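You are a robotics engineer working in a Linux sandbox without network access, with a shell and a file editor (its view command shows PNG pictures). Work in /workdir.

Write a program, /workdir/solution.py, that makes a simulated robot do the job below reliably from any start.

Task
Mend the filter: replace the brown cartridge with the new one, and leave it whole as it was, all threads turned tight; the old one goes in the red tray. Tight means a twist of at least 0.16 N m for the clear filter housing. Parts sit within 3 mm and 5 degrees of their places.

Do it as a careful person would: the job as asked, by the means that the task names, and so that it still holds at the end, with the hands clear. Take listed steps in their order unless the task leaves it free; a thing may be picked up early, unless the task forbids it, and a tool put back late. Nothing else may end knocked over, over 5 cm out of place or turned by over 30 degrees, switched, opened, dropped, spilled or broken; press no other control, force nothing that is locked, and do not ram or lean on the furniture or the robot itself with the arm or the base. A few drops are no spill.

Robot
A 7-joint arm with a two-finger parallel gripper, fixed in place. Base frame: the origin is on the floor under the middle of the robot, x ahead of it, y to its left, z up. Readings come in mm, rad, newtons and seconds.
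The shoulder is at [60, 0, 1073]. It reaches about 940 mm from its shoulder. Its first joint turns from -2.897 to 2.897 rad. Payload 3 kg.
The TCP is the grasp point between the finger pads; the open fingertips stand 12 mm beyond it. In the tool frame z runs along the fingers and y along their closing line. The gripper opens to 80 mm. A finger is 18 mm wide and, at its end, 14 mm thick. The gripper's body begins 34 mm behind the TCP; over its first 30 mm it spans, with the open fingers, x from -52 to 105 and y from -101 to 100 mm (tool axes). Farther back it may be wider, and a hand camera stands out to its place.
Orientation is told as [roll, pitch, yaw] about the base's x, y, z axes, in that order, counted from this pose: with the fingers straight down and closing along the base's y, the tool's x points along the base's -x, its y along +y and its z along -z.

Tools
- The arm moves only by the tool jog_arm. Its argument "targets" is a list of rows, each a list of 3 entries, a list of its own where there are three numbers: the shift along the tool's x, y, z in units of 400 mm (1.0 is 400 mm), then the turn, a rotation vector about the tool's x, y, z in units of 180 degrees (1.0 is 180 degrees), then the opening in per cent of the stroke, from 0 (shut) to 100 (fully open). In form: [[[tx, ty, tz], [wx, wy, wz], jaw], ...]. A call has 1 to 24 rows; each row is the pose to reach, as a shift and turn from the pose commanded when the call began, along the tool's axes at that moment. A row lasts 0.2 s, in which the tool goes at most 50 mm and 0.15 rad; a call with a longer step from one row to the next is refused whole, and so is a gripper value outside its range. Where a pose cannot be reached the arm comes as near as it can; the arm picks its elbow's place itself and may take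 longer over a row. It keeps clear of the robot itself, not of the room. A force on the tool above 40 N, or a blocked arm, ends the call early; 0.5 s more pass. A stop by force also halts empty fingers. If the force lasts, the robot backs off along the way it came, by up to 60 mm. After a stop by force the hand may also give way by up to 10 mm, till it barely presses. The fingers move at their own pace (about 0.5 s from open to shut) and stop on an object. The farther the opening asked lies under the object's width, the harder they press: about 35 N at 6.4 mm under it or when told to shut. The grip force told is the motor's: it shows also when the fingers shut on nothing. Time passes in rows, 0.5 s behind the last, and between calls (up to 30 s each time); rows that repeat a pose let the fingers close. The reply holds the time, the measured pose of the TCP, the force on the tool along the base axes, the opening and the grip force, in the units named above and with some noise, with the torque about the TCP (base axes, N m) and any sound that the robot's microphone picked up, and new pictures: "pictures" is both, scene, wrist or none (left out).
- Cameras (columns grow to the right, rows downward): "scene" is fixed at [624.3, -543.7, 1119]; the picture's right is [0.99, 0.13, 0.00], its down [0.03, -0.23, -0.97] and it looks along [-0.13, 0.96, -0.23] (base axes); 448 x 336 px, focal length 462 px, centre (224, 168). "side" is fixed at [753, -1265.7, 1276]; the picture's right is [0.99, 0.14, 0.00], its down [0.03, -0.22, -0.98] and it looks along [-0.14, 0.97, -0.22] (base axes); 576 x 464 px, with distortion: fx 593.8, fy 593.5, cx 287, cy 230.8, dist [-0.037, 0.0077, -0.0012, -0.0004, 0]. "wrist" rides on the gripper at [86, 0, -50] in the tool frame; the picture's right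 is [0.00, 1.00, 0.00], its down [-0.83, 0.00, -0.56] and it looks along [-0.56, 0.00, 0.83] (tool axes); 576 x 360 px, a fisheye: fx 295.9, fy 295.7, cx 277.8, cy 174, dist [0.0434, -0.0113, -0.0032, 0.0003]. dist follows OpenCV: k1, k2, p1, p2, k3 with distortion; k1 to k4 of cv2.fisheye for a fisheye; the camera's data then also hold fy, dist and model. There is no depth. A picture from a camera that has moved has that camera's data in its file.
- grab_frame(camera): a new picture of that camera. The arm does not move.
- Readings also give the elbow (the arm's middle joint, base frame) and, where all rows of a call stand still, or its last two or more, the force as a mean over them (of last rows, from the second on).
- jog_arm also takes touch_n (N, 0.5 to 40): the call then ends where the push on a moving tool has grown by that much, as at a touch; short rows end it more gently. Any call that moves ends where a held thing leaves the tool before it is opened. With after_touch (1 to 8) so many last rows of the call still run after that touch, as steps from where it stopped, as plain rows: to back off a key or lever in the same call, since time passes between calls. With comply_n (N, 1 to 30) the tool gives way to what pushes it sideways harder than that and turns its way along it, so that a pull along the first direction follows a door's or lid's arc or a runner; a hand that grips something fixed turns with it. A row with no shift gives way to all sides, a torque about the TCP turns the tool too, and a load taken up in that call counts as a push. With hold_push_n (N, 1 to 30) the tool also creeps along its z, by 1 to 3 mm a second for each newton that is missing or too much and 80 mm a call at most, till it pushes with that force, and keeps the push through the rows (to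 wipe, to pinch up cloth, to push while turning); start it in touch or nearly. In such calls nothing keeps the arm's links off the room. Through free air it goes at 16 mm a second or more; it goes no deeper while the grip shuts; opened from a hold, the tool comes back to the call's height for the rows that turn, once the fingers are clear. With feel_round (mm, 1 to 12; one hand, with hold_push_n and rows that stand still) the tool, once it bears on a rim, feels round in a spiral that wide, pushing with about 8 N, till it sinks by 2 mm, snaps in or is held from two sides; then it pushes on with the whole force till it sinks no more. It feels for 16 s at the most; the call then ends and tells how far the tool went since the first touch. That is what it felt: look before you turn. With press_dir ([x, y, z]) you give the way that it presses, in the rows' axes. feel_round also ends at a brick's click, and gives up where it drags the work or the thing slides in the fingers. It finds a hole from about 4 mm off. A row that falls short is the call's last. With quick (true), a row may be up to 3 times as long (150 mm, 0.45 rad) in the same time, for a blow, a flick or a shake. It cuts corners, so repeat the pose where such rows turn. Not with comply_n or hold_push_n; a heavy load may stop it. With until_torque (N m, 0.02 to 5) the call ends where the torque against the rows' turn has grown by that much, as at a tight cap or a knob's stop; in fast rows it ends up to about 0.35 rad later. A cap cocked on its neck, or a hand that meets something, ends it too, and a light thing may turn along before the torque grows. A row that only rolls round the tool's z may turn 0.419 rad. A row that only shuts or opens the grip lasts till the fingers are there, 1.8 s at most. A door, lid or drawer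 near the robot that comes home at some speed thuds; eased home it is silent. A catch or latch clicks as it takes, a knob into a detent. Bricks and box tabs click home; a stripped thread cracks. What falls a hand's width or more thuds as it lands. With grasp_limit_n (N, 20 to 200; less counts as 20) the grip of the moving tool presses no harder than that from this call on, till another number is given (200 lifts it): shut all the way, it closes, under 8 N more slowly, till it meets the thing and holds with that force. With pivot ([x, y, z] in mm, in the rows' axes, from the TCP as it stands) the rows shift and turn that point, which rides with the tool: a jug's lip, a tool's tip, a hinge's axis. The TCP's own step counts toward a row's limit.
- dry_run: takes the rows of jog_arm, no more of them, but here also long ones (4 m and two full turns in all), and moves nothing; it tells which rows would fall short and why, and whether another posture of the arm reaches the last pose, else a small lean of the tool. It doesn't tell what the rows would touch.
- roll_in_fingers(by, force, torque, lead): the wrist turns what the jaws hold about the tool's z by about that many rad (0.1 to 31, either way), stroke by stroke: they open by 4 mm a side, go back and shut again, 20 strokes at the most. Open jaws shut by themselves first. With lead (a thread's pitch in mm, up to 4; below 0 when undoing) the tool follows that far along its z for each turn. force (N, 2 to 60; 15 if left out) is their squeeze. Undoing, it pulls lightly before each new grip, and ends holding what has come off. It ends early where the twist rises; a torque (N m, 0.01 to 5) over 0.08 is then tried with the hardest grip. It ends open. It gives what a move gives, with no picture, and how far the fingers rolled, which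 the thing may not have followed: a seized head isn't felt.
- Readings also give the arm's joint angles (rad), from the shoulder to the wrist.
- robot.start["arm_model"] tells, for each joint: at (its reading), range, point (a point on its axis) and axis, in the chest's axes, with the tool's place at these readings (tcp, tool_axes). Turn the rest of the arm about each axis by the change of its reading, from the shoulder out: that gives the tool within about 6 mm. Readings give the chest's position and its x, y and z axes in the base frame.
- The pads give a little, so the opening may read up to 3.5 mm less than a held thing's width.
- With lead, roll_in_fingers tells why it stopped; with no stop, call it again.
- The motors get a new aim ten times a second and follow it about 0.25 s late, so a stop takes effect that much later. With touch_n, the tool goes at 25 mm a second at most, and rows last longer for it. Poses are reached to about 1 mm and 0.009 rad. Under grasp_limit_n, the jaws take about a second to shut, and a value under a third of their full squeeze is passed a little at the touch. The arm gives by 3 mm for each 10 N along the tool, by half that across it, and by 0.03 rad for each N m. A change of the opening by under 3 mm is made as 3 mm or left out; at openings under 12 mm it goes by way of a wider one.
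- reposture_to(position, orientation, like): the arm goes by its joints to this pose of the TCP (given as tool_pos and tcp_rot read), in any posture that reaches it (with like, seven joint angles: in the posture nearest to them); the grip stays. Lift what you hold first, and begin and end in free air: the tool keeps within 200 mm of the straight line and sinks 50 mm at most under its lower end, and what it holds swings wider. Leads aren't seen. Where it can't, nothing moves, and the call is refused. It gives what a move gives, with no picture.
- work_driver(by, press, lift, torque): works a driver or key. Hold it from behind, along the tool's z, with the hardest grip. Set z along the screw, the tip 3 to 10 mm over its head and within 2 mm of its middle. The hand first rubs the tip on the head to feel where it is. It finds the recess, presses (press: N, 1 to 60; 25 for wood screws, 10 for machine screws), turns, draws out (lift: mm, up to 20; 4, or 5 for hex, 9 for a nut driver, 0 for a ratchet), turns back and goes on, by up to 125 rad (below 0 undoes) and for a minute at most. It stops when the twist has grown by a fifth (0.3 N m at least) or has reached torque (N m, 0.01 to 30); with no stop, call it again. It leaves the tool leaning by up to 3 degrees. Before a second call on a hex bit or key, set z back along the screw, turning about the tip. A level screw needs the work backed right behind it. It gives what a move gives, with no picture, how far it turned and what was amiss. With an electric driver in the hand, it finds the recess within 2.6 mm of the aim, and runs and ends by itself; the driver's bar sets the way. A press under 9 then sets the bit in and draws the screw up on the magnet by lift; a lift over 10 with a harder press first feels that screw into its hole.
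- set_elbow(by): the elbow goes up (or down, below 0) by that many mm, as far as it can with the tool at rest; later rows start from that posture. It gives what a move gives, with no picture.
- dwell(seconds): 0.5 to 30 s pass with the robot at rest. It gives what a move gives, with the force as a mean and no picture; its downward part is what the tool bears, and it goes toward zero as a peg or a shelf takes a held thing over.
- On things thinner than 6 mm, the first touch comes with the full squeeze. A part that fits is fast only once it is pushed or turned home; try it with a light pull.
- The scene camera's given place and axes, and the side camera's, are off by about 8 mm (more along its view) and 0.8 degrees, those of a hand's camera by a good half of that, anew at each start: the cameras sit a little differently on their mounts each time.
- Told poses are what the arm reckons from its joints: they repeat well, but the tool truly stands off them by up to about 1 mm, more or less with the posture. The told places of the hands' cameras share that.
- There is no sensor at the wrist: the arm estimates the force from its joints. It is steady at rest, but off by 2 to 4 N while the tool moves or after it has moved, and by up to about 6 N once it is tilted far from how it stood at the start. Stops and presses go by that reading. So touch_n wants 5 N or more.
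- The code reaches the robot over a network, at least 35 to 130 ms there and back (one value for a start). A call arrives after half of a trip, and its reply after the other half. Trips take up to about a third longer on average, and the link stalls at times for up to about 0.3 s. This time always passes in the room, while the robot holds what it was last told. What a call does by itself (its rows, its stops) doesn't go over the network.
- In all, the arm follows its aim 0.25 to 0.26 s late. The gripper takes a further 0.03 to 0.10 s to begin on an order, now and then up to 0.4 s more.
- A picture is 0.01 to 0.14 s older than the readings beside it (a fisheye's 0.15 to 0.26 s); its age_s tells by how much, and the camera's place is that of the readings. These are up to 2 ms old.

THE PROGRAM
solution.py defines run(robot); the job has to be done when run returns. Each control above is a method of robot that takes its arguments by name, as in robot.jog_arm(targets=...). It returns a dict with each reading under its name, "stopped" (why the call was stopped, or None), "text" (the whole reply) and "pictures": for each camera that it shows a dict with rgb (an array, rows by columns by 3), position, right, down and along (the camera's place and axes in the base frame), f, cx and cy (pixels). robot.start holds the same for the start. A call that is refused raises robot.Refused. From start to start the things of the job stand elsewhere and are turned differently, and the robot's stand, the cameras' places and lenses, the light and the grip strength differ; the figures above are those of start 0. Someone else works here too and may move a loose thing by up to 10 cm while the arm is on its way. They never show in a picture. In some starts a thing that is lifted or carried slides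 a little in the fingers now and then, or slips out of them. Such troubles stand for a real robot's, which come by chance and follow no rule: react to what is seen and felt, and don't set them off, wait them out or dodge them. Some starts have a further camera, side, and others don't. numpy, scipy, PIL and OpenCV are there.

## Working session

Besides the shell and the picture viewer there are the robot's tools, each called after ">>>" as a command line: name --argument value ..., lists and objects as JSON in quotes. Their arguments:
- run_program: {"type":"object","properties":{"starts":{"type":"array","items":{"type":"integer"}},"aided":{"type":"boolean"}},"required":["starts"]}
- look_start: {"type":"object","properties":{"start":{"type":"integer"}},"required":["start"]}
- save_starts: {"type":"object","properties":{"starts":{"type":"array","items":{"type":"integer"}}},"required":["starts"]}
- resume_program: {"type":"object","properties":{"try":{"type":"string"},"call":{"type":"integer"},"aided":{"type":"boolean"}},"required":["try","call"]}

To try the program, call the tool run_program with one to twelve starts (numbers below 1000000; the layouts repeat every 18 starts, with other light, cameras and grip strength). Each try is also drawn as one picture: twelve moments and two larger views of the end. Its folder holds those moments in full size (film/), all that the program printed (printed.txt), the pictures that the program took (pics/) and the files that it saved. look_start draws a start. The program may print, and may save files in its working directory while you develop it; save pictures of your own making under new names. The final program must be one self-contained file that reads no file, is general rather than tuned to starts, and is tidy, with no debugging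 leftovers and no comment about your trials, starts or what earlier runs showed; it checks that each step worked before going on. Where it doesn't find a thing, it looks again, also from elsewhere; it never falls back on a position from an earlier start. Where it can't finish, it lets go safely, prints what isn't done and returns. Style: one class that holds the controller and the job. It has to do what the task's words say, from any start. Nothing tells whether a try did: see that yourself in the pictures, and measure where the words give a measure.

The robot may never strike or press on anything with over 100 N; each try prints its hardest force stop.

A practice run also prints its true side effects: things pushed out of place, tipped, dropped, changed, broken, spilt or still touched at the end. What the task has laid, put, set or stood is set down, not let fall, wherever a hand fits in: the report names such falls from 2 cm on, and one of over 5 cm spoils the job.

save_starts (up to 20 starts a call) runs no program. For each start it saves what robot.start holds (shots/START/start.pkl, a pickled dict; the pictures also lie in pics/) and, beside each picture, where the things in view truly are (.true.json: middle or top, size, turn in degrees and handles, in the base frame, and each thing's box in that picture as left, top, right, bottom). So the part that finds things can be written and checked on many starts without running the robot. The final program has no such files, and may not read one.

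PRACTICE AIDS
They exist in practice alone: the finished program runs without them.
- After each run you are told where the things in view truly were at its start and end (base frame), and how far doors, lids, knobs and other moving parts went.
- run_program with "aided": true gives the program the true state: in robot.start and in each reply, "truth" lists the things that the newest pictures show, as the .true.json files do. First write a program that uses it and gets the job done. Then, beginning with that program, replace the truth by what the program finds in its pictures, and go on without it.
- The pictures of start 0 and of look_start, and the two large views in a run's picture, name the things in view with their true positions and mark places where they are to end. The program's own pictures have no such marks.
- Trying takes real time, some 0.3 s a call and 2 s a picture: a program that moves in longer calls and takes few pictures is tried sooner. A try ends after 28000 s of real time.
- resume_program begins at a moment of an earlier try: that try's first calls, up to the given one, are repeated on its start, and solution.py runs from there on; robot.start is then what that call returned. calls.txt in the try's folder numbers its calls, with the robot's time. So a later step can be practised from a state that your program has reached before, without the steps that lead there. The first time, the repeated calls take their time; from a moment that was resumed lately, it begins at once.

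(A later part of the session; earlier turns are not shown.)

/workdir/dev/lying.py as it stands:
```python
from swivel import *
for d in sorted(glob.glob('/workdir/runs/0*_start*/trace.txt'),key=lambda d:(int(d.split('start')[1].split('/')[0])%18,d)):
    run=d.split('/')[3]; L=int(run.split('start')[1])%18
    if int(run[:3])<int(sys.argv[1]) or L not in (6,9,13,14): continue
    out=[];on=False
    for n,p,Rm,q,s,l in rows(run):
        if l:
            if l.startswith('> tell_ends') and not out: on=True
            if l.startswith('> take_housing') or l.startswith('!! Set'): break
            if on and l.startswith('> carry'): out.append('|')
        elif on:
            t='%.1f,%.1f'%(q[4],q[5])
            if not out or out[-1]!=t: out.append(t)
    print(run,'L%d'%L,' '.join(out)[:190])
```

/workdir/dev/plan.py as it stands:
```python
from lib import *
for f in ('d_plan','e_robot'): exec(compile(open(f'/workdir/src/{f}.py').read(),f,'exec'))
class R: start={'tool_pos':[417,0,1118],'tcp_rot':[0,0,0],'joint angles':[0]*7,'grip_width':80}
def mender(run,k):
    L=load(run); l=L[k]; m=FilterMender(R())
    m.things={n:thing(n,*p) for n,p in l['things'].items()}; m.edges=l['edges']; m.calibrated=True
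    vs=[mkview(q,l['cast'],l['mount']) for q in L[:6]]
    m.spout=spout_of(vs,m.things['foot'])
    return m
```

```bash
cd /workdir && grep -v "^  #" runs/045_start220/trace.txt | cut -c1-220 | sed -n '/SHIFTED/,$p' | head -50; echo ------; grep -v "^  #" runs/045_start230/trace.txt | cut -c1-220 | head -48; cd dev; python3 tz.py 45; python3 lying.py 45; python3 swivel.py all 45
```

```text
!! SHIFTED ['foot', 'new cartridge'] [ 43.2  -52.76   0.  ]
> fit_part housing cpu 17
> approach housing cpu 17
   note True p19 housing [504.86 588.65 799.6 ] [0. 0. 1.] 0.82 true [504.0, 590.0, 799.0] tilt 0 yaw -40.0
   note True p20 housing [504.72 588.83 799.41] [0. 0. 1.] 0.83 true [504.0, 590.0, 799.0] tilt 0 yaw -40.0
> carry foot cpu 17
   held p21 housing [  0.56  -0.2  125.59] [ 0.  0. -1.] -> [  0.56  -0.2  125.59] [ 0.  0. -1.] [513.81 380.92 970.21] true [530.0, 395.0, 974.0] tilt 21 yaw -51.0
   note False p21 foot [517.03 375.63 764.81] [0. 0. 1.] 0.19 true [482.0, 428.0, 771.0] tilt 0 yaw -45.0
   note True p22 foot [470.32 433.34 765.11] [0. 0. 1.] 0.76 true [482.0, 428.0, 771.0] tilt 0 yaw -45.0
   held p23 housing [  0.56  -0.2  125.59] [ 0.  0. -1.] -> [  0.56  -0.2  125.59] [ 0.  0. -1.] [471.22 432.76 970.71] true [485.0, 449.0, 974.0] tilt 21 yaw -44.0
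   note True p23 foot [470.75 433.65 765.22] [0. 0. 1.] 0.87 true [482.0, 428.0, 771.0] tilt 0 yaw -45.0
   lowered 31.2
   lowered 6.5
!! Setback: nothing bears the housing where it should rest.
> free_hand cpu 18
> carry cpu 19
   held p24 housing [  0.56  -0.2  125.59] [ 0.  0. -1.] -> [  0.56  -0.2  125.59] [ 0.  0. -1.] [384.5  587.88 833.51] true [410.0, 616.0, 846.0] tilt 38 yaw -44.0
   lowered -17.9
   note False p25 housing [387.05 586.95 807.85] [0. 0. 1.] 0.22 true [381.0, 578.0, 766.0] tilt 90 yaw -43.0
> review cpu 19
   note True p28 foot [469.89 432.51 765.15] [0. 0. 1.] 0.93 true [482.0, 428.0, 771.0] tilt 0 yaw -45.0
   note True p28 tray [615.15 294.5  768.15] [0.71 0.71 0.  ] 0.97 true [615.0, 296.0, 753.0] tilt 0 yaw -45.0
> locate housing cpu 19
   note True p28 housing [381.87 577.44 769.11] [ 0.66  0.75 -0.08] 0.86 true [381.0, 578.0, 766.0] tilt 90 yaw -43.0
   note True p28 new cartridge [469.74 432.74 823.61] [0. 0. 1.] 0.73 true [470.0, 433.0, 823.0] tilt 0 yaw 94.0
   note True p28 brown cartridge [616.85 295.99 793.62] [0. 0. 1.] 0.79 true [616.0, 297.0, 793.0] tilt 0 yaw -49.0
> tell_ends housing cpu 27
   note True p29 housing [378.1  576.   770.53] [ 0.69  0.72 -0.04] 0.89 true [381.0, 578.0, 766.0] tilt 90 yaw -43.0
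   ends housing [378.1  576.   770.53] [-0.69 -0.72  0.04] 0.00 true [381.0, 578.0, 766.0] tilt 90 yaw -43.0
> fit_part housing cpu 27
> stand_up housing cpu 27
> approach housing cpu 28
   note True p30 housing [381.52 576.72 768.72] [-0.68 -0.74  0.01] 0.89 true [381.0, 578.0, 766.0] tilt 90 yaw -43.0
> carry cpu 28
   held p31 housing [-110.97    1.87    4.33] [ 1.   -0.02 -0.01] -> [-110.97    1.87    4.33] [ 1.   -0.02 -0.01] [344.69 567.34 793.61] true [345.0, 567.0, 791.0] tilt 90 yaw -92.0
   lowered 1.9
   note True p32 housing [346.44 567.09 767.52] [-1.    0.03  0.02] 0.88 true [345.0, 567.0, 767.0] tilt 90 yaw -92.0
> fit_part housing cpu 28
> stand_up housing cpu 28
> approach housing cpu 29
   note True p33 housing [345.79 565.29 764.64] [-1.    0.04  0.05] 0.90 true [345.0, 567.0, 767.0] tilt 90 yaw -92.0
> carry cpu 29
   held p34 housing [99.97  1.38 80.12] [-0.8  -0.01 -0.6 ] -> [99.97  1.38 80.12] [-0.8  -0.01 -0.6 ] [365.13 608.55 833.92] true [367.0, 608.0, 835.0] tilt 3 yaw -147.0
   lowered 0.5
   note True p35 housing [372.87 602.33 807.65] [0. 0. 1.] 0.64 true [371.0, 605.0, 807.0] tilt 0 yaw -146.0
> fit_part housing cpu 30
> approach housing cpu 30
   note True p36 housing [371.15 604.27 807.59] [0. 0. 1.] 0.87 true [371.0, 605.0, 807.0] tilt 0 yaw -146.0
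   note True p37 housing [371.47 603.97 807.65] [0. 0. 1.] 0.93 true [371.0, 605.0, 807.0] tilt 0 yaw -146.0
> carry foot cpu 30
------
!! FAULT ('housing off', 25)
> get_bearings cpu 1
> locate leaflet cpu 4
   note True p2 leaflet [962.57  -6.76 865.36] [ 0.07 -1.    0.  ] 0.91 
   top 899.4 seen 908.3292387610302
> locate leaflet cpu 6
   note True p5 leaflet [959.88 -10.61 862.8 ] [ 0.06 -1.    0.  ] 0.97 true [956.0, -8.0, 863.0] tilt 0 yaw -86.0
> locate tray cpu 7
   note True p5 tray [ 694.04 -276.35  768.39] [1. 0. 0.] 1.00 true [695.0, -275.0, 753.0] tilt 0 yaw -90.0
> locate new cartridge cpu 8
   note True p5 new cartridge [547.58 140.55 753.57] [1.   0.02 0.01] 0.85 true [548.0, 141.0, 750.0] tilt 90 yaw -89.0
   mount [-0.63  0.12  2.16] [ 0.39 -0.26  0.07] foot [689.93 -75.85 738.4 ] true [690.0, -75.0, 830.0] tilt 0 yaw -90.0
> tell_ends new cartridge cpu 11
   note True p6 new cartridge [546.44 140.34 751.07] [ 1.    0.01 -0.01] 0.88 true [548.0, 141.0, 750.0] tilt 90 yaw -89.0
   ends new cartridge [546.44 140.34 751.07] [-1.   -0.01  0.01] 0.00 true [548.0, 141.0, 750.0] tilt 90 yaw -89.0
> stand_up new cartridge cpu 11
> approach new cartridge cpu 13
   note True p7 new cartridge [546.75 140.03 752.68] [-1.   -0.02  0.  ] 0.95 true [548.0, 141.0, 750.0] tilt 90 yaw -89.0
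> carry cpu 13
   held p8 new cartridge [-51.06   0.81   2.77] [ 1.   -0.01  0.  ] -> [-51.06   0.81   2.77] [ 1.   -0.01  0.  ] [684.89 134.35 784.48] true [685.0, 134.0, 782.0] tilt 90 yaw -161.0
   lowered 2.5
   note True p9 new cartridge [694.02 135.54 759.52] [-0.32  0.95  0.01] 0.91 true [695.0, 136.0, 758.0] tilt 90 yaw 19.0
> stand_up new cartridge cpu 13
> approach new cartridge cpu 14
   note False p10 new cartridge [692.34 136.96 759.26] [-0.26  0.96  0.06] 0.24 true [719.0, 50.0, 758.0] tilt 90 yaw 143.0
!! Setback: the new cartridge is not where it was.
> review cpu 14
   note True p13 foot [689.91 -75.69 765.37] [0. 0. 1.] 0.98 true [695.0, -87.0, 771.0] tilt 0 yaw -90.0
   note True p13 tray [ 694.46 -276.    768.3 ] [1. 0. 0.] 0.94 true [695.0, -275.0, 753.0] tilt 0 yaw -90.0
   note True p13 housing [689.92 -75.73 830.05] [0. 0. 1.] 0.83 true [690.0, -75.0, 830.0] tilt 0 yaw -90.0
   note False p13 new cartridge [694.1  139.66 760.59] [-0.33  0.94  0.08] 0.13 true [719.0, 50.0, 758.0] tilt 90 yaw 143.0
> locate new cartridge cpu 15
   note True p13 new cartridge [718.4   49.01 759.25] [0.6  0.8  0.02] 0.93 true [719.0, 50.0, 758.0] tilt 90 yaw 143.0
> tell_ends new cartridge cpu 18
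   note True p14 new cartridge [715.82  45.32 760.61] [ 0.6   0.8  -0.02] 0.88 true [719.0, 50.0, 758.0] tilt 90 yaw 143.0
   ends new cartridge [715.82  45.32 760.61] [ 0.6   0.8  -0.02] 0.88 true [719.0, 50.0, 758.0] tilt 90 yaw 143.0
> stand_up new cartridge cpu 18
> approach new cartridge cpu 19
   note True p15 new cartridge [719.65  49.62 760.35] [0.6 0.8 0. ] 0.98 true [719.0, 50.0, 758.0] tilt 90 yaw 143.0
> carry cpu 19
   held p16 new cartridge [63.13  0.41 46.98] [-0.82 -0.   -0.57] -> [63.13  0.41 46.98] [-0.82 -0.   -0.57] [705.41 153.9  816.35] true [707.0, 152.0, 816.0] tilt 0 yaw 114.0
   lowered 0.1
   note True p17 new cartridge [711.9  148.28 789.89] [0. 0. 1.] 0.90 true [707.0, 153.0, 789.0] tilt 0 yaw 114.0
> take_housing_off cpu 20
> approach housing cpu 22
   note True p18 housing [689.73 -76.   829.83] [0. 0. 1.] 0.84 true [690.0, -75.0, 830.0] tilt 0 yaw -90.0
   note True p19 housing [689.76 -76.01 829.8 ] [0. 0. 1.] 0.94 true [690.0, -75.0, 830.0] tilt 0 yaw -90.0
> carry cpu 23
045_start212  L14 t 457 open -0.13±0.10 last4 -0.03 after -0.13 first6 -0.12 n 29 dyaw    0 [ 0.06 -0.02  0.    0.    0.2   0.15  0.2   0.13  0.23  0.28]
045_start220  L 4 t 537 open  0.09±0.06 last4  0.13 after  0.04 first6 -0.00 n 32 dyaw   -1 [0.24 0.11 0.15 0.28 0.24 0.23 0.26 0.53 0.46 0.71]
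045_start222  L 6 t 445 open -0.04±0.09 last4  0.00 after -0.04 first6  0.03 n 29 dyaw   -3 [0.15 0.25 0.11 0.19 0.2  0.22 0.14 0.4  0.29 0.66]
045_start225  L 9 t 536 open -0.02±0.08 last4  0.05 after -0.05 first6 -0.09 n 28 dyaw    0 [0.12 0.13 0.17 0.28 0.24 0.07 0.16 0.22 0.21 0.86]
045_start229  L13 t 480 open  0.04±0.07 last4  0.01 after  0.03 first6  0.06 n 28 dyaw    0 [0.3  0.34 0.23 0.33 0.34 0.14 0.31 0.31 0.29 0.85]
045_start230  L14 t 512 open -0.05±0.11 last4 -0.10 after -0.12 first6 -0.03 n 28 dyaw    0 [0.14 0.04 0.05 0.21 0.16 0.23 0.14 0.2  0.18 0.84]
045_start232  L16 t 374 open  0.18±0.06 last4  0.20 after  0.10 first6  0.13 n 28 dyaw    0 [0.44 0.57 0.42 0.36 0.4  0.48 0.36 0.36 0.4  1.05]
045_start233  L17 t 391 open  0.08±0.07 last4  0.07 after  0.07 first6  0.10 n 27 dyaw    0 [0.27 0.28 0.26 0.31 0.35 0.38 0.36 0.3  0.39 0.67]
045_start234  L 0 t 424 open  0.12±0.07 last4  0.10 after -0.06 first6  0.11 n 28 dyaw   -1 [0.21 0.23 0.24 0.36 0.4  0.4  0.39 0.39 0.24 0.64]
045_start235  L 1 t 386 open  0.13±0.05 last4  0.11 after  0.13 first6  0.21 n 29 dyaw   -1 [0.33 0.27 0.35 0.32 0.36 0.31 0.28 0.36 0.43 0.9 ]
045_start236  L 2 t 402 open -0.07±0.10 last4 -0.11 after -0.07 first6 -0.02 n 24 dyaw    0 [0.25 0.29 0.25 0.26 0.35 0.28 0.25 0.33 0.34 0.37]
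045_start237  L 3 t 383 open  0.10±0.05 last4  0.08 after  0.00 first6  0.09 n 29 dyaw    0 [0.31 0.27 0.22 0.22 0.27 0.27 0.22 0.32 0.33 0.57]
045_start222 L6 -1.0,0.6 -0.1,0.5 -0.2,0.4 | -0.0,0.8 -0.0,0.7 -0.0,0.8 -0.6,1.6 -1.3,0.9 | -0.6,1.2 -0.3,0.6 -0.4,0.7 -0.4,0.8
045_start225 L9 -0.5,0.4 -0.1,0.8 -0.1,0.7 | -0.3,0.8 -0.4,0.9 -0.3,1.1 -0.3,1.2 -1.3,1.0 | -0.7,1.3 -0.4,0.5 -0.7,0.8 -0.5,0.8 -0.5,0.7 -0.5,0.8
045_start229 L13 -0.6,0.4 0.3,0.6 | 0.4,0.9 0.4,1.0 -0.1,1.4 -0.7,0.6 -0.7,0.5 | -0.1,1.0 0.4,0.2 0.5,0.7 0.4,0.7
045_start212 L14 -1.1,0.4 -0.1,0.4 -0.1,0.3 | 0.2,0.7 0.2,0.6 0.2,0.7 -0.3,1.6 -1.0,1.1 -1.0,1.0 | -0.4,1.2 -0.1,0.3 -0.2,0.6 -0.3,0.6
045_start230 L14 -1.1,0.4 0.1,0.4 0.1,0.3 | 0.4,0.6 0.3,0.6 0.4,0.6 0.3,0.7 -0.2,1.5 -0.8,0.9
045_start212  L14 swivel -0.19  0.60 end  0.00 |q3| 0.85 |q5| 1.10 q6min 0.29 q7 -2.90 1.98
045_start220  L 4 swivel -0.96  0.08 end  0.05 |q3| 1.15 |q5| 1.35 q6min 0.49 q7 -2.81 1.73
045_start222  L 6 swivel -0.35  0.43 end -0.02 |q3| 0.61 |q5| 1.33 q6min 0.39 q7 -2.82 2.06
045_start225  L 9 swivel -0.66  0.84 end -0.01 |q3| 1.07 |q5| 1.33 q6min 0.31 q7 -2.84 1.92
045_start229  L13 swivel -0.44  1.33 end -0.03 |q3| 1.23 |q5| 0.72 q6min 0.24 q7 -3.06 1.72
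045_start230  L14 swivel -0.08  1.15 end -0.01 |q3| 1.18 |q5| 1.12 q6min 0.30 q7 -3.04 1.99
045_start232  L16 swivel -0.44  0.08 end  0.08 |q3| 0.80 |q5| 0.55 q6min 0.49 q7 -2.78 1.38
045_start233  L17 swivel -0.49  0.39 end -0.06 |q3| 0.56 |q5| 0.49 q6min 0.30 q7 -2.88 1.24
045_start234  L 0 swivel -0.59  0.17 end  0.02 |q3| 1.00 |q5| 0.72 q6min 0.66 q7 -2.92 1.48
045_start235  L 1 swivel -0.54  0.17 end -0.08 |q3| 0.60 |q5| 0.54 q6min 0.49 q7 -2.79 1.33
045_start236  L 2 swivel -0.71  0.01 end -0.09 |q3| 0.77 |q5| 0.75 q6min 0.83 q7 -2.96 1.44
045_start237  L 3 swivel -0.66  0.01 end -0.07 |q3| 0.82 |q5| 0.70 q6min 0.74 q7 -2.72 1.44
```

```bash
cd /workdir/dev && cat show.py; python3 show.py 045_start220 21 23 24 20; grep -A14 -m1 "note True p20 housing" ../runs/045_start220/trace.txt | cut -c1-200
```

```text
from lib import *
run=sys.argv[1]; L=load(run); ims=[]
for k in sys.argv[2:]:
    l=L[int(k)]; v=mkview(l,l['cast'],l['mount'])
    items=[thing(n,*p) for n,p in l['things'].items() if n not in('mat','leaflet') and not(l['held'] and l['held'][0]==n)]
    if l['held']:
        a=l['arm']; R=Rotation.from_euler('xyz',a['tcp_rot']).as_matrix()@DOWN
        items.append(thing(l['held'][0],a['tool_pos']+R@l['held'][1],R@l['held'][2]))
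    im=draw(v,items,1.5,mask=False); cv2.putText(im,'p'+k,(5,25),0,0.8,(0,255,255),2); ims.append(im)
while len(ims)%2: ims.append(0*ims[0])
cv2.imwrite('/workdir/dev/m.png',np.vstack([np.hstack(ims[i:i+2]) for i in range(0,len(ims),2)]))
   note True p20 housing [504.72 588.83 799.41] [0. 0. 1.] 0.83 true [504.0, 590.0, 799.0] tilt 0 yaw -40.0
  #124 t228.2 n2 {'touch_n': 9} [505.0, 589.3, 855.4] [0.0, 0.0, 0.923] F [0.1, -0.4, -2.0] Tz 0.12 w 80.0 q [ 0.8   0.85  0.17  1.35 -0.15  0.95  0.08] elb [ 253.  219. 1219.]  
  #125 t229.6 n3  [504.9, 589.4, 855.5] [0.0, 0.0, 0.923] F [-0.4, -0.3, -2.3] Tz 0.1 w 57.8 q [ 0.8   0.85  0.17  1.35 -0.15  0.95  0.08] elb [ 253.  219. 1219.]  
> carry foot cpu 17
  #126 t234.8 n22  [510.2, 472.1, 912.0] [0.0, -0.005, 0.799] F [1.0, 0.0, -1.1] Tz 0.04 w 58.0 q [ 0.67  0.5   0.16  1.81 -0.1   0.84  0.07] elb [ 227.  148. 1312.]  
  #127 t239.7 n22  [512.2, 434.0, 1031.8] [-0.002, 0.005, 0.756] F [-2.5, -1.3, -1.0] Tz 0.09 w 58.0 q [ 0.62  0.28  0.16  1.81 -0.05  1.07  0.04] elb [ 187.  106. 1355.]  
  #128 t241.9 n8  [514.2, 381.5, 1026.3] [0.0, 0.002, 0.691] F [-0.2, -0.6, -2.0] Tz -0.04 w 58.0 q [ 0.57  0.18  0.14  1.96 -0.03  1.01  0.03] elb [ 169.   83. 1369.]  
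  #129 t242.6 n1  [514.2, 381.5, 1026.3] [0.0, 0.002, 0.691] F [-0.1, -0.5, -2.0] Tz -0.04 w 58.0 q [ 0.57  0.18  0.14  1.96 -0.03  1.01  0.03] elb [ 169.   83. 1369.]  
  #130 pic 21
   held p21 housing [  0.56  -0.2  125.59] [ 0.  0. -1.] -> [  0.56  -0.2  125.59] [ 0.  0. -1.] [513.81 380.92 970.21] true [530.0, 395.0, 974.0] tilt 21 yaw -51.0
   note False p21 foot [517.03 375.63 764.81] [0. 0. 1.] 0.19 true [482.0, 428.0, 771.0] tilt 0 yaw -45.0
  #131 t245.6 n10  [513.8, 381.5, 1126.7] [0.0, 0.002, 0.691] F [0.5, -0.9, -2.2] Tz -0.02 w 58.0 q [ 0.56  0.1   0.15  1.79 -0.02  1.25  0.02] elb [ 151.   71. 1379.]  
  #132 t246.4 n1  [513.8, 381.4, 1126.6] [0.0, 0.002, 0.691] F [0.6, -0.9, -2.1] Tz -0.02 w 58.0 q [ 0.56  0.1   0.15  1.79 -0.02  1.25  0.02] elb [ 151.   71. 1379.]  
  #133 pic 22
   note True p22 foot [470.32 433.34 765.11] [0. 0. 1.] 0.76 true [482.0, 428.0, 771.0] tilt 0 yaw -45.0
```

View /workdir/dev/m.png

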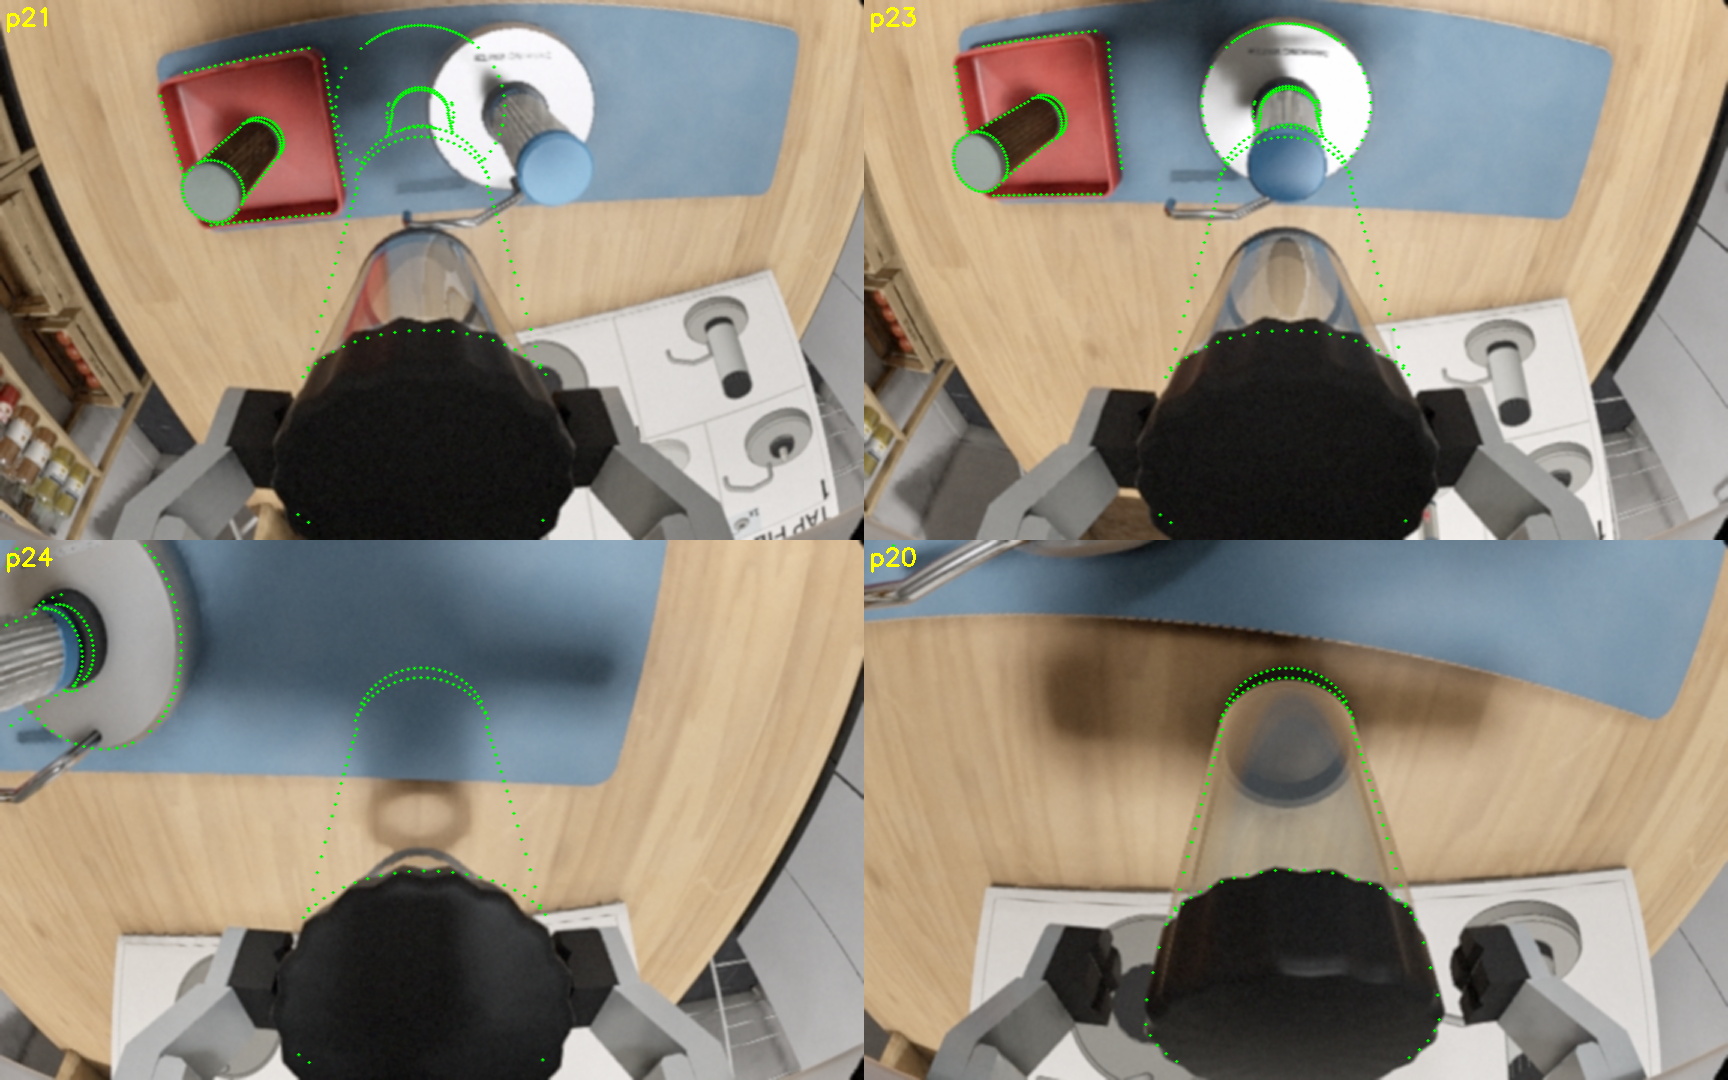

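```bash
cd /workdir && cat src/b_vision.py
```

```text
# ---------------------------------------------------------------- geometry

def unit(v):
    return v / (np.linalg.norm(v, axis=-1, keepdims=True) + 1e-9)


def dot(a, b):
    return np.einsum("...i,...i->...", a, b)


def ramp(x, low, high):
    return np.clip((x - low) / (high - low), 0.0, 1.0)


def flat(heading):
    """The level unit vector(s) of a heading."""
    return np.stack([np.cos(heading), np.sin(heading), np.zeros_like(heading)], -1)


def heading_of(v):
    return float(np.arctan2(v[1], v[0]))


def thing(name, base, axis=UP, score=0.0):
    return SimpleNamespace(name=name, shape=SHAPES[name], base=np.array(base, float), axis=np.array(axis, float),
                           score=score)


def half_length(shape):
    """How far a thing's middle lies from its base, along its axis."""
    return 0.0 if isinstance(shape, Plate) else shape[-1].high / 2


def middle_of(item):
    return item.base + half_length(item.shape) * item.axis


def ends_of(item):
    return np.array([item.base, 2 * middle_of(item) - item.base])


def stands(item):
    """Whether a thing stands on one of its ends."""
    return abs(item.axis[2]) > 0.97


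def distance_to(item, points):
    """How far points lie from a round thing; below 0 inside."""
    offset = points - middle_of(item)
    height = offset @ item.axis
    radius = np.sqrt(np.maximum(dot(offset, offset) - height ** 2, 0))
    outside = np.array([radius - item.shape[0].radius, abs(height) - half_length(item.shape)])
    return np.hypot(*np.maximum(outside, 0)) + np.minimum(outside.max(0), 0)


def ring_about(axis, count):
    """Unit vectors, evenly spread, at right angles to an axis."""
    side, angles = unit(np.cross(axis, [0.1, 0.2, 1.0])), np.arange(count)[:, None] * 2 * np.pi / count
    return np.cos(angles) * side + np.sin(angles) * np.cross(axis, side)


def moved(item, freedom, amounts):
    """Bases and axes of a thing after it went by `amounts` along the rows of `freedom` (shift, change of axis).

    A round thing swings about its middle."""
    change = amounts @ freedom
    axis = unit(item.axis + change[..., 3:])
    return item.base + change[..., :3] + half_length(item.shape) * (item.axis - axis), axis


def freedom_of(item, across, height=0.3):
    """The ways in which a thing at rest may be off, one row for each, scaled by how much."""
    rows = [[across, 0, 0, 0, 0, 0], [0, across, 0, 0, 0, 0], [0, 0, height, 0, 0, 0]]
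    if not stands(item):
        side = unit(np.cross(UP, item.axis))
        if isinstance(item.shape, Plate):
            rows.append([0, 0, 0, *(side * 2 * across / item.shape.length)])
        else:
            rows[2][2] = max(height, across / 2)
            rows += [[0, 0, 0, *(side * across / 40)], [0, 0, 0, *(np.cross(item.axis, side) * across / 70)]]
    return np.array(rows, float)


# ---------------------------------------------------------------- pictures

def mounted(view, mount):
    """Place and axes of a view's camera, corrected by the six numbers of its mount."""
    return view.told_eye + view.told_axes @ mount[:3], view.told_axes @ Rotation.from_rotvec(mount[3:]).as_matrix()


def project(view, points, camera=None):
    eye, axes = camera or (view.eye, view.axes)
    local = (points - eye) @ axes
    radius = np.hypot(local[..., 0], local[..., 1]) + 1e-9
    angle = np.minimum(np.arctan2(radius, local[..., 2]), 1.4)
    if view.fisheye:
        k, square = view.dist, angle * angle
        spread = angle * (1 + square * (k[0] + square * (k[1] + square * (k[2] + square * k[3]))))
    else:
        slope = np.tan(angle)
        square = np.minimum(slope * slope, 1.0)
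        spread = slope * (1 + square * (view.dist[0] + square * view.dist[1]))
    return local[..., :2] * (spread / radius)[..., None] * view.focal + view.centre


def sample(image, pixels):
    """Interpolated values of a picture at any array of pixels; 0 outside of it."""
    count = pixels.size // 2
    grid = np.zeros((count // 1000 + 1, 1000, 2), np.float32)
    grid.reshape(-1, 2)[:count] = pixels.reshape(-1, 2)
    values = cv2.remap(image, grid, None, cv2.INTER_LINEAR)
    return values.reshape(-1, *image.shape[2:])[:count].reshape(pixels.shape[:-1] + image.shape[2:])


def tones_of(rgb):
    """Lightness, red against blue, and green against both; all as logarithms."""
    red, green, blue = np.moveaxis(np.log(rgb + 8.0), -1, 0)
    return np.stack([(red + green + blue) / 3, red - blue, green - (red + blue) / 2], -1).astype(np.float32)


def colour_maps(tones, cast):
    """For each colour's name, how well every pixel fits it (0 to 1), given the camera's colour cast."""
    warm, green = tones[..., 1] - cast[0], tones[..., 2] - cast[1]
    light = np.exp(tones[..., 0] - np.percentile(tones[::4, ::4, 0], 75))
    red = ramp(-green, 0.08, 0.18) * ramp(warm, 0.2, 0.4)
    grey = ramp(warm, -0.28, -0.14) * ramp(warm, 0.36, 0.18)
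    dull = ramp(abs(warm) * light, 0.3, 0.17) * ramp(green, -0.4, -0.25)
    return {
        "red": red,
        "blue": ramp(warm, -0.08, -0.22),
        "wood": ramp(warm, 0.1, 0.25) * (1 - red) * ramp(light, 0.1, 0.2),
        "grey": grey * ramp(light, 0.15, 0.3),
        "white": ramp(abs(warm), 0.25, 0.12) * ramp(light, 0.4, 0.6),
        "pale": ramp(warm, -0.28, -0.14) * ramp(warm, 0.55, 0.35) * ramp(light, 0.08, 0.2),
        "black": dull * ramp(light, 0.85, 0.5),
        "olive": dull * ramp(light, 1.5, 1.1) * ramp(warm, -0.28, -0.14),
        "brown": ramp(warm, 0.05, 0.25) * ramp(light, 0.9, 0.6) * ramp(green, -0.4, -0.25),
        "clear": np.ones_like(warm),
    }


def view_of(picture, cast=(0.0, 0.0), mount=None):
    """A picture with its camera and colour maps. `usable` marks the pixels that show the table's side."""
    rgb = cv2.GaussianBlur(np.asarray(picture["rgb"], np.float32), (0, 0), 0.7)
    usable = np.zeros(rgb.shape[:2], np.float32)
    usable[3:-3, 3:-3] = 1
    view = SimpleNamespace(
        rgb=rgb, tones=tones_of(rgb), usable=usable, contrasts=(0.04, 0.25), fisheye=picture.get("model") == "fisheye",
        told_eye=np.array(picture["position"], float),
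        told_axes=np.array([picture["right"], picture["down"], picture["along"]], float).T,
        focal=np.array([picture["f"], picture.get("fy", picture["f"])]),
        centre=np.array([picture["cx"], picture["cy"]]) - 0.5, dist=picture.get("dist", (0, 0)))
    view.colours = colour_maps(view.tones, cast)
    view.eye, view.axes = mounted(view, np.zeros(6) if mount is None else mount)
    return view


def mask_hand(view, position, rotation, opening):
    """Takes the fingers and the gripper's body out of a wrist view."""
    for side in (-1, 1):
        for section in zip(FINGER, FINGER[1:]):
            corners = np.array([[x, side * (opening / 2 + y), z] for z, *ys in section for y in ys for x in (-11, 11)])
            hull = cv2.convexHull(np.int32(project(view, position + corners @ rotation.T).round()))
            cv2.fillConvexPoly(view.usable, hull, 0)
    rows, columns = np.indices(view.usable.shape)
    view.usable[rows > view.centre[1] + 178 - 40 * ((columns - view.centre[0]) / view.focal[0]) ** 2] = 0


# ---------------------------------------------------------------- outlines

def plate_outline(plate, base, axis, eye, count):
    along = axis[:, None]
    across = np.cos(plate.lean) * np.cross(UP, along) + np.sin(plate.lean) * UP
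    steps = np.linspace(-0.42, 0.42, 2 * count)[:, None]
    points, normals = [], []
    for out, reach, run, span in ((along, plate.length, across, plate.width), (across, plate.width, along, plate.length)):
        for sign in (-1, 1):
            edge = base[:, None] + sign * reach / 2 * out + steps * span * run
            wall_in_view = dot(eye - edge, sign * out) > 0
            points.append(edge - plate.height * wall_in_view[..., None] * UP)
            normals.append(np.broadcast_to(sign * out, edge.shape))
    points = np.concatenate(points, 1)
    return [(plate.colour, points, np.concatenate(normals, 1), np.full(points.shape[:2], plate.width / 2))]


def round_outline(pieces, base, axis, eye, count):
    base, axis = base[:, None], axis[:, None]
    eye_height = dot(eye - base, axis)[..., None]
    towards = eye - base - eye_height * axis
    distance = np.linalg.norm(towards, axis=-1, keepdims=True) + 1e-6
    towards = towards / distance
    aside = np.cross(axis, towards)
    parts = []
    for piece in pieces:
        tangent = np.arccos(np.minimum(piece.radius / distance, 1.0))
        length = piece.high - piece.low
        slant = distance / np.hypot(distance, eye_height - piece.low - length / 2)
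        points, normals, depths = [], [], []
        rungs = max(1, round(count * length / 60))
        heights = np.tile(piece.low + length * (np.arange(rungs) + 0.5) / rungs, 2)[:, None]
        radial = np.cos(tangent) * towards + np.repeat([-1, 1], rungs)[:, None] * np.sin(tangent) * aside
        points.append(base + heights * axis + piece.radius * radial)
        normals.append(radial)
        depths.append(np.broadcast_to(piece.radius * (slant[..., 0] > 0.15), radial.shape[:2]))
        face_in_view = [eye_height < piece.low, eye_height > piece.high]
        faces = sum(seen for seen, end in zip(face_in_view, piece.ends) if end not in (None, JOINT))
        depth = (length * slant / 2 + faces * piece.radius * np.sqrt(1 - slant ** 2))[..., 0]
        steps = np.linspace(-0.88, 0.88, round(count * (1.5 + piece.radius / 30)))[:, None]
        for sign, height, end, seen in zip((-1, 1), (piece.low, piece.high), piece.ends, face_in_view):
            if end is None:
                continue
            bevel = 0.0 if end == JOINT else end
            angle = np.where(seen & (end != JOINT), np.pi + steps * (np.pi - tangent), steps * tangent)
            radial = np.cos(angle) * towards + np.sin(angle) * aside
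            rim = base + (height - sign * bevel) * axis + (piece.radius - bevel) * radial
            normal = unit(np.cross(np.cross(axis, radial), rim - eye))
            outwards = sign * axis + (radial if end != JOINT else 0.0)
            normal *= np.sign(dot(normal, outwards))[..., None]
            points.append(rim + bevel * normal)
            normals.append(normal)
            depths.append(np.broadcast_to(depth, rim.shape[:2]))
        parts.append((piece.colour, *(np.concatenate(values, 1) for values in (points, normals, depths))))
    return parts


def outline(shape, base, axis, eye, count):
    """For many poses of a shape, piece by piece: its colour, points on its outline as seen from `eye`, the outward
    normals there, and how far inwards one stays on the piece (0 where the thing hides itself)."""
    if isinstance(shape, Plate):
        return plate_outline(shape, base, axis, eye, count)
    parts = round_outline(shape, base, axis, eye, count)
    for piece, (_, points, _, depth) in zip(shape, parts):
        others = [other for other in shape if other is not piece]
        depth[hidden(points, eye, others, base[:, None], axis[:, None])] = 0
    return parts


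def hidden(points, eye, pieces, base, axis):
    """Which points lie behind one of these opaque pieces."""
    height, rise = dot(points - base, axis), dot(eye - points, axis)
    rise = np.where(abs(rise) < 1e-6, 1e-6, rise)
    start, run = points - base - height[..., None] * axis, eye - points - rise[..., None] * axis
    a, b, c = dot(run, run) + 1e-9, dot(start, run), dot(start, start)
    behind = np.zeros(height.shape, bool)
    for piece in pieces:
        if piece.colour != "clear":
            first, last = (piece.low + 0.3 - height) / rise, (piece.high - 0.3 - height) / rise
            first, last = np.maximum(np.minimum(first, last), 0), np.minimum(np.maximum(first, last), 1)
            nearest = np.minimum(np.maximum(-b / a, first), last)
            behind |= (first < last) & (c + nearest * (2 * b + nearest * a) < (piece.radius - 0.3) ** 2)
    return behind


def in_sight(view, points, blockers):
    seen = sample(view.usable, project(view, points)) > 0.99
    for blocker in blockers:
        seen &= ~hidden(points, view.eye, blocker.shape, blocker.base, blocker.axis)
    return seen


def likeness(shape, base, axis, views, gap, blockers=(), count=3):
    """For many poses, how well (0 to 1) the views show the shape: each piece is to have its colour just inside its
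    outline, and another one `gap` outside."""
    support, weight, whole = 0.0, 0.0, 0.0
    for view in views:
        supports, weights = [], []
        for colour, points, normals, depth in outline(shape, base, axis, view.eye, count):
            inner = project(view, points - np.minimum(gap, depth)[..., None] * normals)
            outer = project(view, points + gap * normals)
            counts = np.minimum(depth / gap, 1) * (0.3 if colour == "clear" else 1.0)
            whole = whole + counts.sum(1) / len(views)
            counts *= in_sight(view, points, blockers) * (sample(view.usable, outer) > 0.99)
            contrast = np.linalg.norm((sample(view.tones, inner) - sample(view.tones, outer)) * (0.6, 1, 2), axis=-1)
            supports.append((counts * sample(view.colours[colour], inner) * ramp(contrast, *view.contrasts)).sum(1))
            weights.append(counts.sum(1))
        support, weight = support + np.array(supports), weight + np.array(weights)
    shares = np.sqrt(weight)
    agreement = np.exp((shares * np.log(0.03 + 0.97 * support / (weight + 1e-6))).sum(0) / (shares.sum(0) + 1e-6))
    return agreement * ramp(weight.sum(0) / whole, 0.1, 0.6)


def climb(item, freedom, views, gaps, blockers=(), tries=120):
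    """The likest pose near a thing's own, by a search that narrows along with `gaps`."""
    chance = np.random.default_rng(0)
    best, reach = np.zeros(len(freedom)), 1.0
    for gap in gaps:
        amounts = best + reach * chance.normal(size=(tries, len(freedom))) * chance.uniform(0.2, 1.2, (tries, 1))
        amounts[0] = best
        scores = likeness(item.shape, *moved(item, freedom, amounts), views, gap, blockers)
        scores *= np.exp(-0.004 * (amounts ** 2).sum(1))
        best, reach = amounts[np.argmax(scores)], reach * 0.62
    return thing(item.name, *moved(item, freedom, best), scores.max())


def track(item, freedom, views, blockers=()):
    """The likest pose near a thing's own; looks three times as far if there is no good match close by."""
    near = climb(item, freedom, views, (5, 4, 3, 2.5), blockers)
    if near.score > 0.7:
        return near
    far = climb(item, 3 * freedom, views, (9, 7, 6, 5, 4, 3, 2.5), blockers, 300)
    return far if far.score > near.score + 0.1 else near


def edges_near(item, view, reach, blockers):
    """Points of a thing's outline, their normals in the picture, the edges found within `reach` pixels of them,
    and how far each is to be trusted."""
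    offsets = np.arange(-reach - 2, reach + 2.1, 0.5)
    found = []
    for colour, points, normals, depth in outline(item.shape, item.base[None], item.axis[None], view.eye, 12):
        keep = (depth[0] > 0.8) & in_sight(view, points[0], blockers)
        if colour == "clear" or not keep.any():
            continue
        points = points[0][keep]
        pixels = project(view, points)
        normals = unit(project(view, points + 0.2 * normals[0][keep]) - pixels)
        lines = pixels[:, None] + offsets[:, None] * normals[:, None]
        profile, fits = sample(view.rgb, lines), sample(view.colours[colour], lines)
        slope = np.linalg.norm(profile[:, 3:-1] - profile[:, 1:-3], axis=-1) / (profile.mean((1, 2))[:, None] + 30)
        peaks = (slope[:, 1:-1] >= slope[:, :-2]) & (slope[:, 1:-1] > slope[:, 2:])
        merit = np.sqrt(slope[:, 1:-1]) * (0.2 + fits[:, :-6]) * np.exp(-(offsets[3:-3] / reach) ** 2) * peaks
        rows, best = np.arange(len(points)), merit.argmax(1)
        before, peak, after = (slope[rows, best + k] for k in range(3))
        shift = offsets[3:-3][best] + 0.25 * np.clip((after - before) / (2 * peak - before - after + 1e-9), -1, 1)
        trust = ramp(peak, 0.04, 0.3) * (merit[rows, best] > 0) * (sample(view.usable, lines).min(1) > 0.99)
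        if isinstance(item.shape, Plate):
            trust *= fits[rows, best]
        found.append((points, normals, pixels + shift[:, None] * normals, trust))
    return [np.concatenate(values) for values in zip(*found)]


def fit(items, freedoms, views, blockers=(), mount=None, reaches=(4, 3, 2)):
    """Fits things to the edges in the views, by least squares. With `mount`, the wrist camera's mount is fitted
    along with them. Returns the things and the mount."""
    bounds = np.cumsum([0] + [len(freedom) for freedom in freedoms])
    mount_play = np.array([4.0, 4.0, 7.0, 0.008, 0.008, 0.008])

    def placed(x):
        return [thing(item.name, *moved(item, freedom, x[a:b]), item.score)
                for item, freedom, a, b in zip(items, freedoms, bounds, bounds[1:])]

    def cameras(x):
        return [(view.eye, view.axes) if mount is None else mounted(view, x[-6:] * mount_play) for view in views]

    def misfits(x, now, matches):
        new, camera, values = placed(x), cameras(x), [x]
        swings = [Rotation.from_rotvec(np.cross(old.axis, item.axis)).as_matrix() for old, item in zip(now, new)]
        for i, j, points, normals, edges, trust in matches:
            points = new[i].base + (points - now[i].base) @ swings[i].T
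            off = dot(project(views[j], points, camera[j]) - edges, normals) / 0.7
            values.append(trust * np.sign(off) * np.sqrt(np.log1p(off ** 2)))
        return np.concatenate(values)

    x = np.concatenate([np.zeros(bounds[-1]), [] if mount is None else mount / mount_play])
    for reach in reaches:
        now, matches = placed(x), []
        for i, item in enumerate(now):
            others = [other for other in (*now, *blockers) if other is not item and not isinstance(other.shape, Plate)]
            for j, view in enumerate(views):
                edges = edges_near(item, view, reach, others)
                if edges:
                    matches.append((i, j, *edges))
        x = least_squares(misfits, x, args=(now, matches), max_nfev=12).x
        for view, camera in zip(views, cameras(x)):
            view.eye, view.axes = camera
    return placed(x), None if mount is None else x[-6:] * mount_play
```

```bash
cd /workdir && cat src/c_find.py; awk 'length>120{print FILENAME": "FNR": "length}' src/*.py; cat dev/slips.py dev/land.py; python3 -m pyflakes --version; python3 -m flake8 --version; python3 -m pylint --version
```

```text
# ---------------------------------------------------------------- searching

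def grid(centre, radius, step):
    """A level square grid of points."""
    steps = np.arange(-radius, radius + 1, step)
    return centre + np.stack(np.broadcast_arrays(steps[None], steps[:, None], 0.0), -1)


def beyond(plate, points):
    """How far points lie outside the rim of a level flat thing; below 0 inside."""
    offset = points - plate.base
    return np.maximum(abs(offset @ plate.axis) - plate.shape.length / 2,
                      abs(offset @ np.cross(UP, plate.axis)) - plate.shape.width / 2)


def colours_at(views, points, *colours, doubt=0.01):
    """How well the points show each of the colours, on average over the views that hold them."""
    total, count = 0.0, doubt
    for view in views:
        pixels = project(view, points)
        seen = sample(view.usable, pixels)
        total = total + seen * np.array([sample(view.colours[colour], pixels) for colour in colours])
        count = count + seen
    return total / count


def locate_mat(views, centre, radius, heights):
    """The place that looks most like the mat: a blue patch of its size with some red on it and bare table around."""
    step, best, stencils = 20, thing("mat", centre), []
    for axis in flat(np.arange(0, np.pi, np.pi / 24)):
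        outside = beyond(thing("mat", np.zeros(3), axis), grid(0.0, 360, step))
        masks = ramp(-outside, -10, 10), ramp(outside, -10, 10) * (outside < 50)
        stencils.append((axis, *(np.float32(mask / mask.sum()) for mask in masks)))
    for height in heights:
        points = grid(np.array([*centre[:2], height]), radius, step)
        blue, red, wood = np.float32(colours_at(views, points, "blue", "red", "wood", doubt=0.3))
        for axis, inside, around in stencils:
            blue_share, red_share = cv2.filter2D(blue, -1, inside), np.minimum(cv2.filter2D(red, -1, inside), 0.15)
            scores = (blue_share + red_share) * cv2.filter2D(wood, -1, around) * (0.25 + 5 * red_share)
            if scores.max() > best.score:
                best = thing("mat", points.reshape(-1, 3)[scores.argmax()], axis, scores.max())
    return best


def cast_of(view, mat):
    """The camera's colour cast, from the colours of the mat and of the table around it."""
    points = grid(mat.base, 340, 12)
    pixels, outside = project(view, points), beyond(mat, points)
    tones, seen = sample(view.tones, pixels)[..., 1:], sample(view.usable, pixels) > 0.99
    inside, around = tones[seen & (outside < -10)], tones[seen & (outside > 10) & (outside < 60)]
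    return (np.median(inside[inside[:, 0] < np.median(inside[:, 0])], 0) + np.median(around, 0)) / 2 - (0.07, 0.04)


def table_edges(views, mat):
    """The sides of the table top around the mat, as rows (outward normal, offset)."""
    points = grid(mat.base - MAT_THICKNESS * UP, 600, 10)
    bare = np.uint8(colours_at(views, points, "wood", "blue").sum(0) > 0.7)
    _, labels = cv2.connectedComponents(cv2.morphologyEx(bare, cv2.MORPH_OPEN, np.ones((4, 4))))
    around_mat = np.unique(labels[beyond(mat, points) < 40])
    return ConvexHull(points[np.isin(labels, around_mat[around_mat > 0])][:, :2]).equations


def spout_of(views, foot):
    """Points along the spout, from the foot's base: where the views show neither table nor mat nor tray."""
    spouts = SPOUT @ Rotation.from_rotvec(np.arange(0, 2 * np.pi, 0.02)[:, None] * UP).as_matrix()
    background = [colours_at(views, foot.base + spouts[:, 5:] * (scale, scale, 1) - 3 * UP, "wood", "blue", "red").sum(0)
                  for scale in (0.85, 1.0, 1.15)]
    return spouts[(np.minimum(background[0], background[2]) - background[1]).mean(1).argmax()]


def search(name, spots, views, blockers=()):
    """The likest pose of a thing that rests on one of the spots, standing or lying."""
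    shape = SHAPES[name]
    if isinstance(shape, Plate):
        gap, colour = shape.width / 12, shape.colour
        ways = [(shape.height + np.sin(shape.lean) * shape.width / 2, axis) for axis in flat(np.arange(36) * np.pi / 18)]
    else:
        gap, colour = 7.0, shape[1].colour if name in (NEW, OLD) else "clear"
        ways = [(half_length(shape), UP)]
        if name in SEAT:
            ways += [(shape[0].radius, axis) for axis in flat(np.arange(14) * np.pi / 14)]
    middles = np.concatenate([spots + height * UP for height, _ in ways])
    axes = np.repeat([axis for _, axis in ways], len(spots), 0)
    likely = colours_at(views, middles, colour)[0] > 0.3
    for blocker in blockers:
        likely &= distance_to(blocker, middles) > 10
    middles, axes = middles[likely], axes[likely]
    bases, scores = middles - half_length(shape) * axes, np.zeros(len(middles))
    for start in range(0, len(bases), 2000):
        rows = slice(start, start + 2000)
        scores[rows] = likeness(shape, bases[rows], axes[rows], views, gap, blockers, 2)
    found = [thing(name, spots[0])]
    while len(found) < 8 and scores.any():
        best = scores.argmax()
        item = thing(name, bases[best], axes[best])
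        freedom = freedom_of(item, gap * 0.7, 8.0 if name in SEAT and not stands(item) else 0.3)
        item = climb(item, freedom, views, gap * np.array([1, 0.8, 0.6, 0.5, 0.43]), blockers)
        item.score *= np.linalg.norm((spots - middle_of(item))[:, :2], axis=1).min() < 3 * gap
        found.append(item)
        scores[(np.linalg.norm(middles - middles[best], axis=1) < 4 * gap) & (abs(axes @ axes[best]) > 0.8)] = 0
    return max(found, key=lambda item: item.score)


def shows_opening(item, face, view):
    """Whether the end face of a round thing, with its middle at `face`, is the open one: there the housing lets light
    through its black collar, and a cartridge has a dark bore."""
    def lightness(percentile, *radii):
        points = face + np.multiply.outer(radii, ring_about(item.axis, 16))
        return np.percentile(sample(view.tones[..., 0], project(view, points)), percentile)

    if item.name == HOUSING:
        return lightness(50, 6) > lightness(20, 18, 22, 25) + 0.9
    return lightness(15, 3, 5.5) < lightness(25, 14) - 0.19
src/b_vision.py: 178: 122
src/c_find.py: 68: 121
src/c_find.py: 78: 121
src/d_plan.py: 44: 125
src/d_plan.py: 134: 121
src/e_robot.py: 42: 124
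src/e_robot.py: 108: 125
src/e_robot.py: 251: 122
src/e_robot.py: 315: 125
src/e_robot.py: 337: 122
src/e_robot.py: 355: 122
src/e_robot.py: 462: 125
src/e_robot.py: 466: 153
src/e_robot.py: 602: 121
src/e_robot.py: 625: 121
src/e_robot.py: 642: 121
src/e_robot.py: 708: 121
src/e_robot.py: 720: 123
src/e_robot.py: 725: 121
src/e_robot.py: 737: 121
import re,glob,os,sys
rows=[]
for f in sorted(glob.glob('runs/0*_start*/trace.txt')):
    L=open(f).read().split('\n'); run=f.split('/')[1]
    if int(run[:3])<int(sys.argv[1]): continue
    out=[];cur=None;t=0;name=None
    for l in L:
        m=re.match(r'\s+#(\d+) t([\d.]+) ',l)
        if m: t=float(m.group(2))
        if l.startswith('> approach'): name=l.split()[2]
        if l.startswith('> carry'): cur=[name,t,None]; out.append(cur)
        if cur and 'left the tool' in l and cur[2] is None: cur[2]='OUT%.0f'%(t-cur[1])
        if cur and l.startswith('!! DROP'): cur[2]='forced'
        if cur and l.startswith('   held') and cur[2] is None:
            a,b=l.split('->'); 
            if a.split(']')[0].split('[')[1].split()!=b.split(']')[0].split('[')[1].split(): cur[2]='slid'
    if any(c[2] and c[2]!='forced' for c in out): print(run, ' '.join('%s:%s'%(c[0][0],c[2] or 'ok') for c in out))
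    rows.append(out)
print(len(rows))
import re,glob,sys,numpy as np
for f in sorted(glob.glob('runs/0*_start*/trace.txt')):
    run=f.split('/')[1]
    if int(run[:3])<int(sys.argv[1]): continue
    L=open(f).read().split('\n'); foot=None
    for i,l in enumerate(L):
        m=re.search(r'mount.*true \[([^\]]*)\] tilt \S+ yaw (\S+)',l)
        if m: foot=np.array(eval(m.group(1))); yaw=np.radians(float(m.group(2)))
        m=re.match(r'!! Setback: the (.*) slipped',l)
        if m and foot is not None:
            name=m.group(1); u=np.array([np.cos(yaw),np.sin(yaw),0]); v=np.cross([0,0,1],u)
            p=[q for q in L[:i] if re.match(r'\s+#\d+ t',q)][-1]; p=np.array(eval(re.search(r'\[([^\]]*)\]',p).group(1)))
            for q in L[i:]:
                k=re.search(r'note \S+ \S+ %s .*true \[([^\]]*)\] tilt (\S+) yaw (\S+)'%name,q)
                if k:
                    t=np.array(eval(k.group(1)))
                    print('%-13s %-6s from u%5.0f v%5.0f z%5.0f  to u%5.0f v%5.0f z%4.0f tilt %s'%(run,name[:5],(p-foot)@u,(p-foot)@v,p[2],(t-foot)@u,(t-foot)@v,t[2],k.group(2))); break
python3.13: No module named pyflakes
python3.13: No module named flake8
python3.13: No module named pylint
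```

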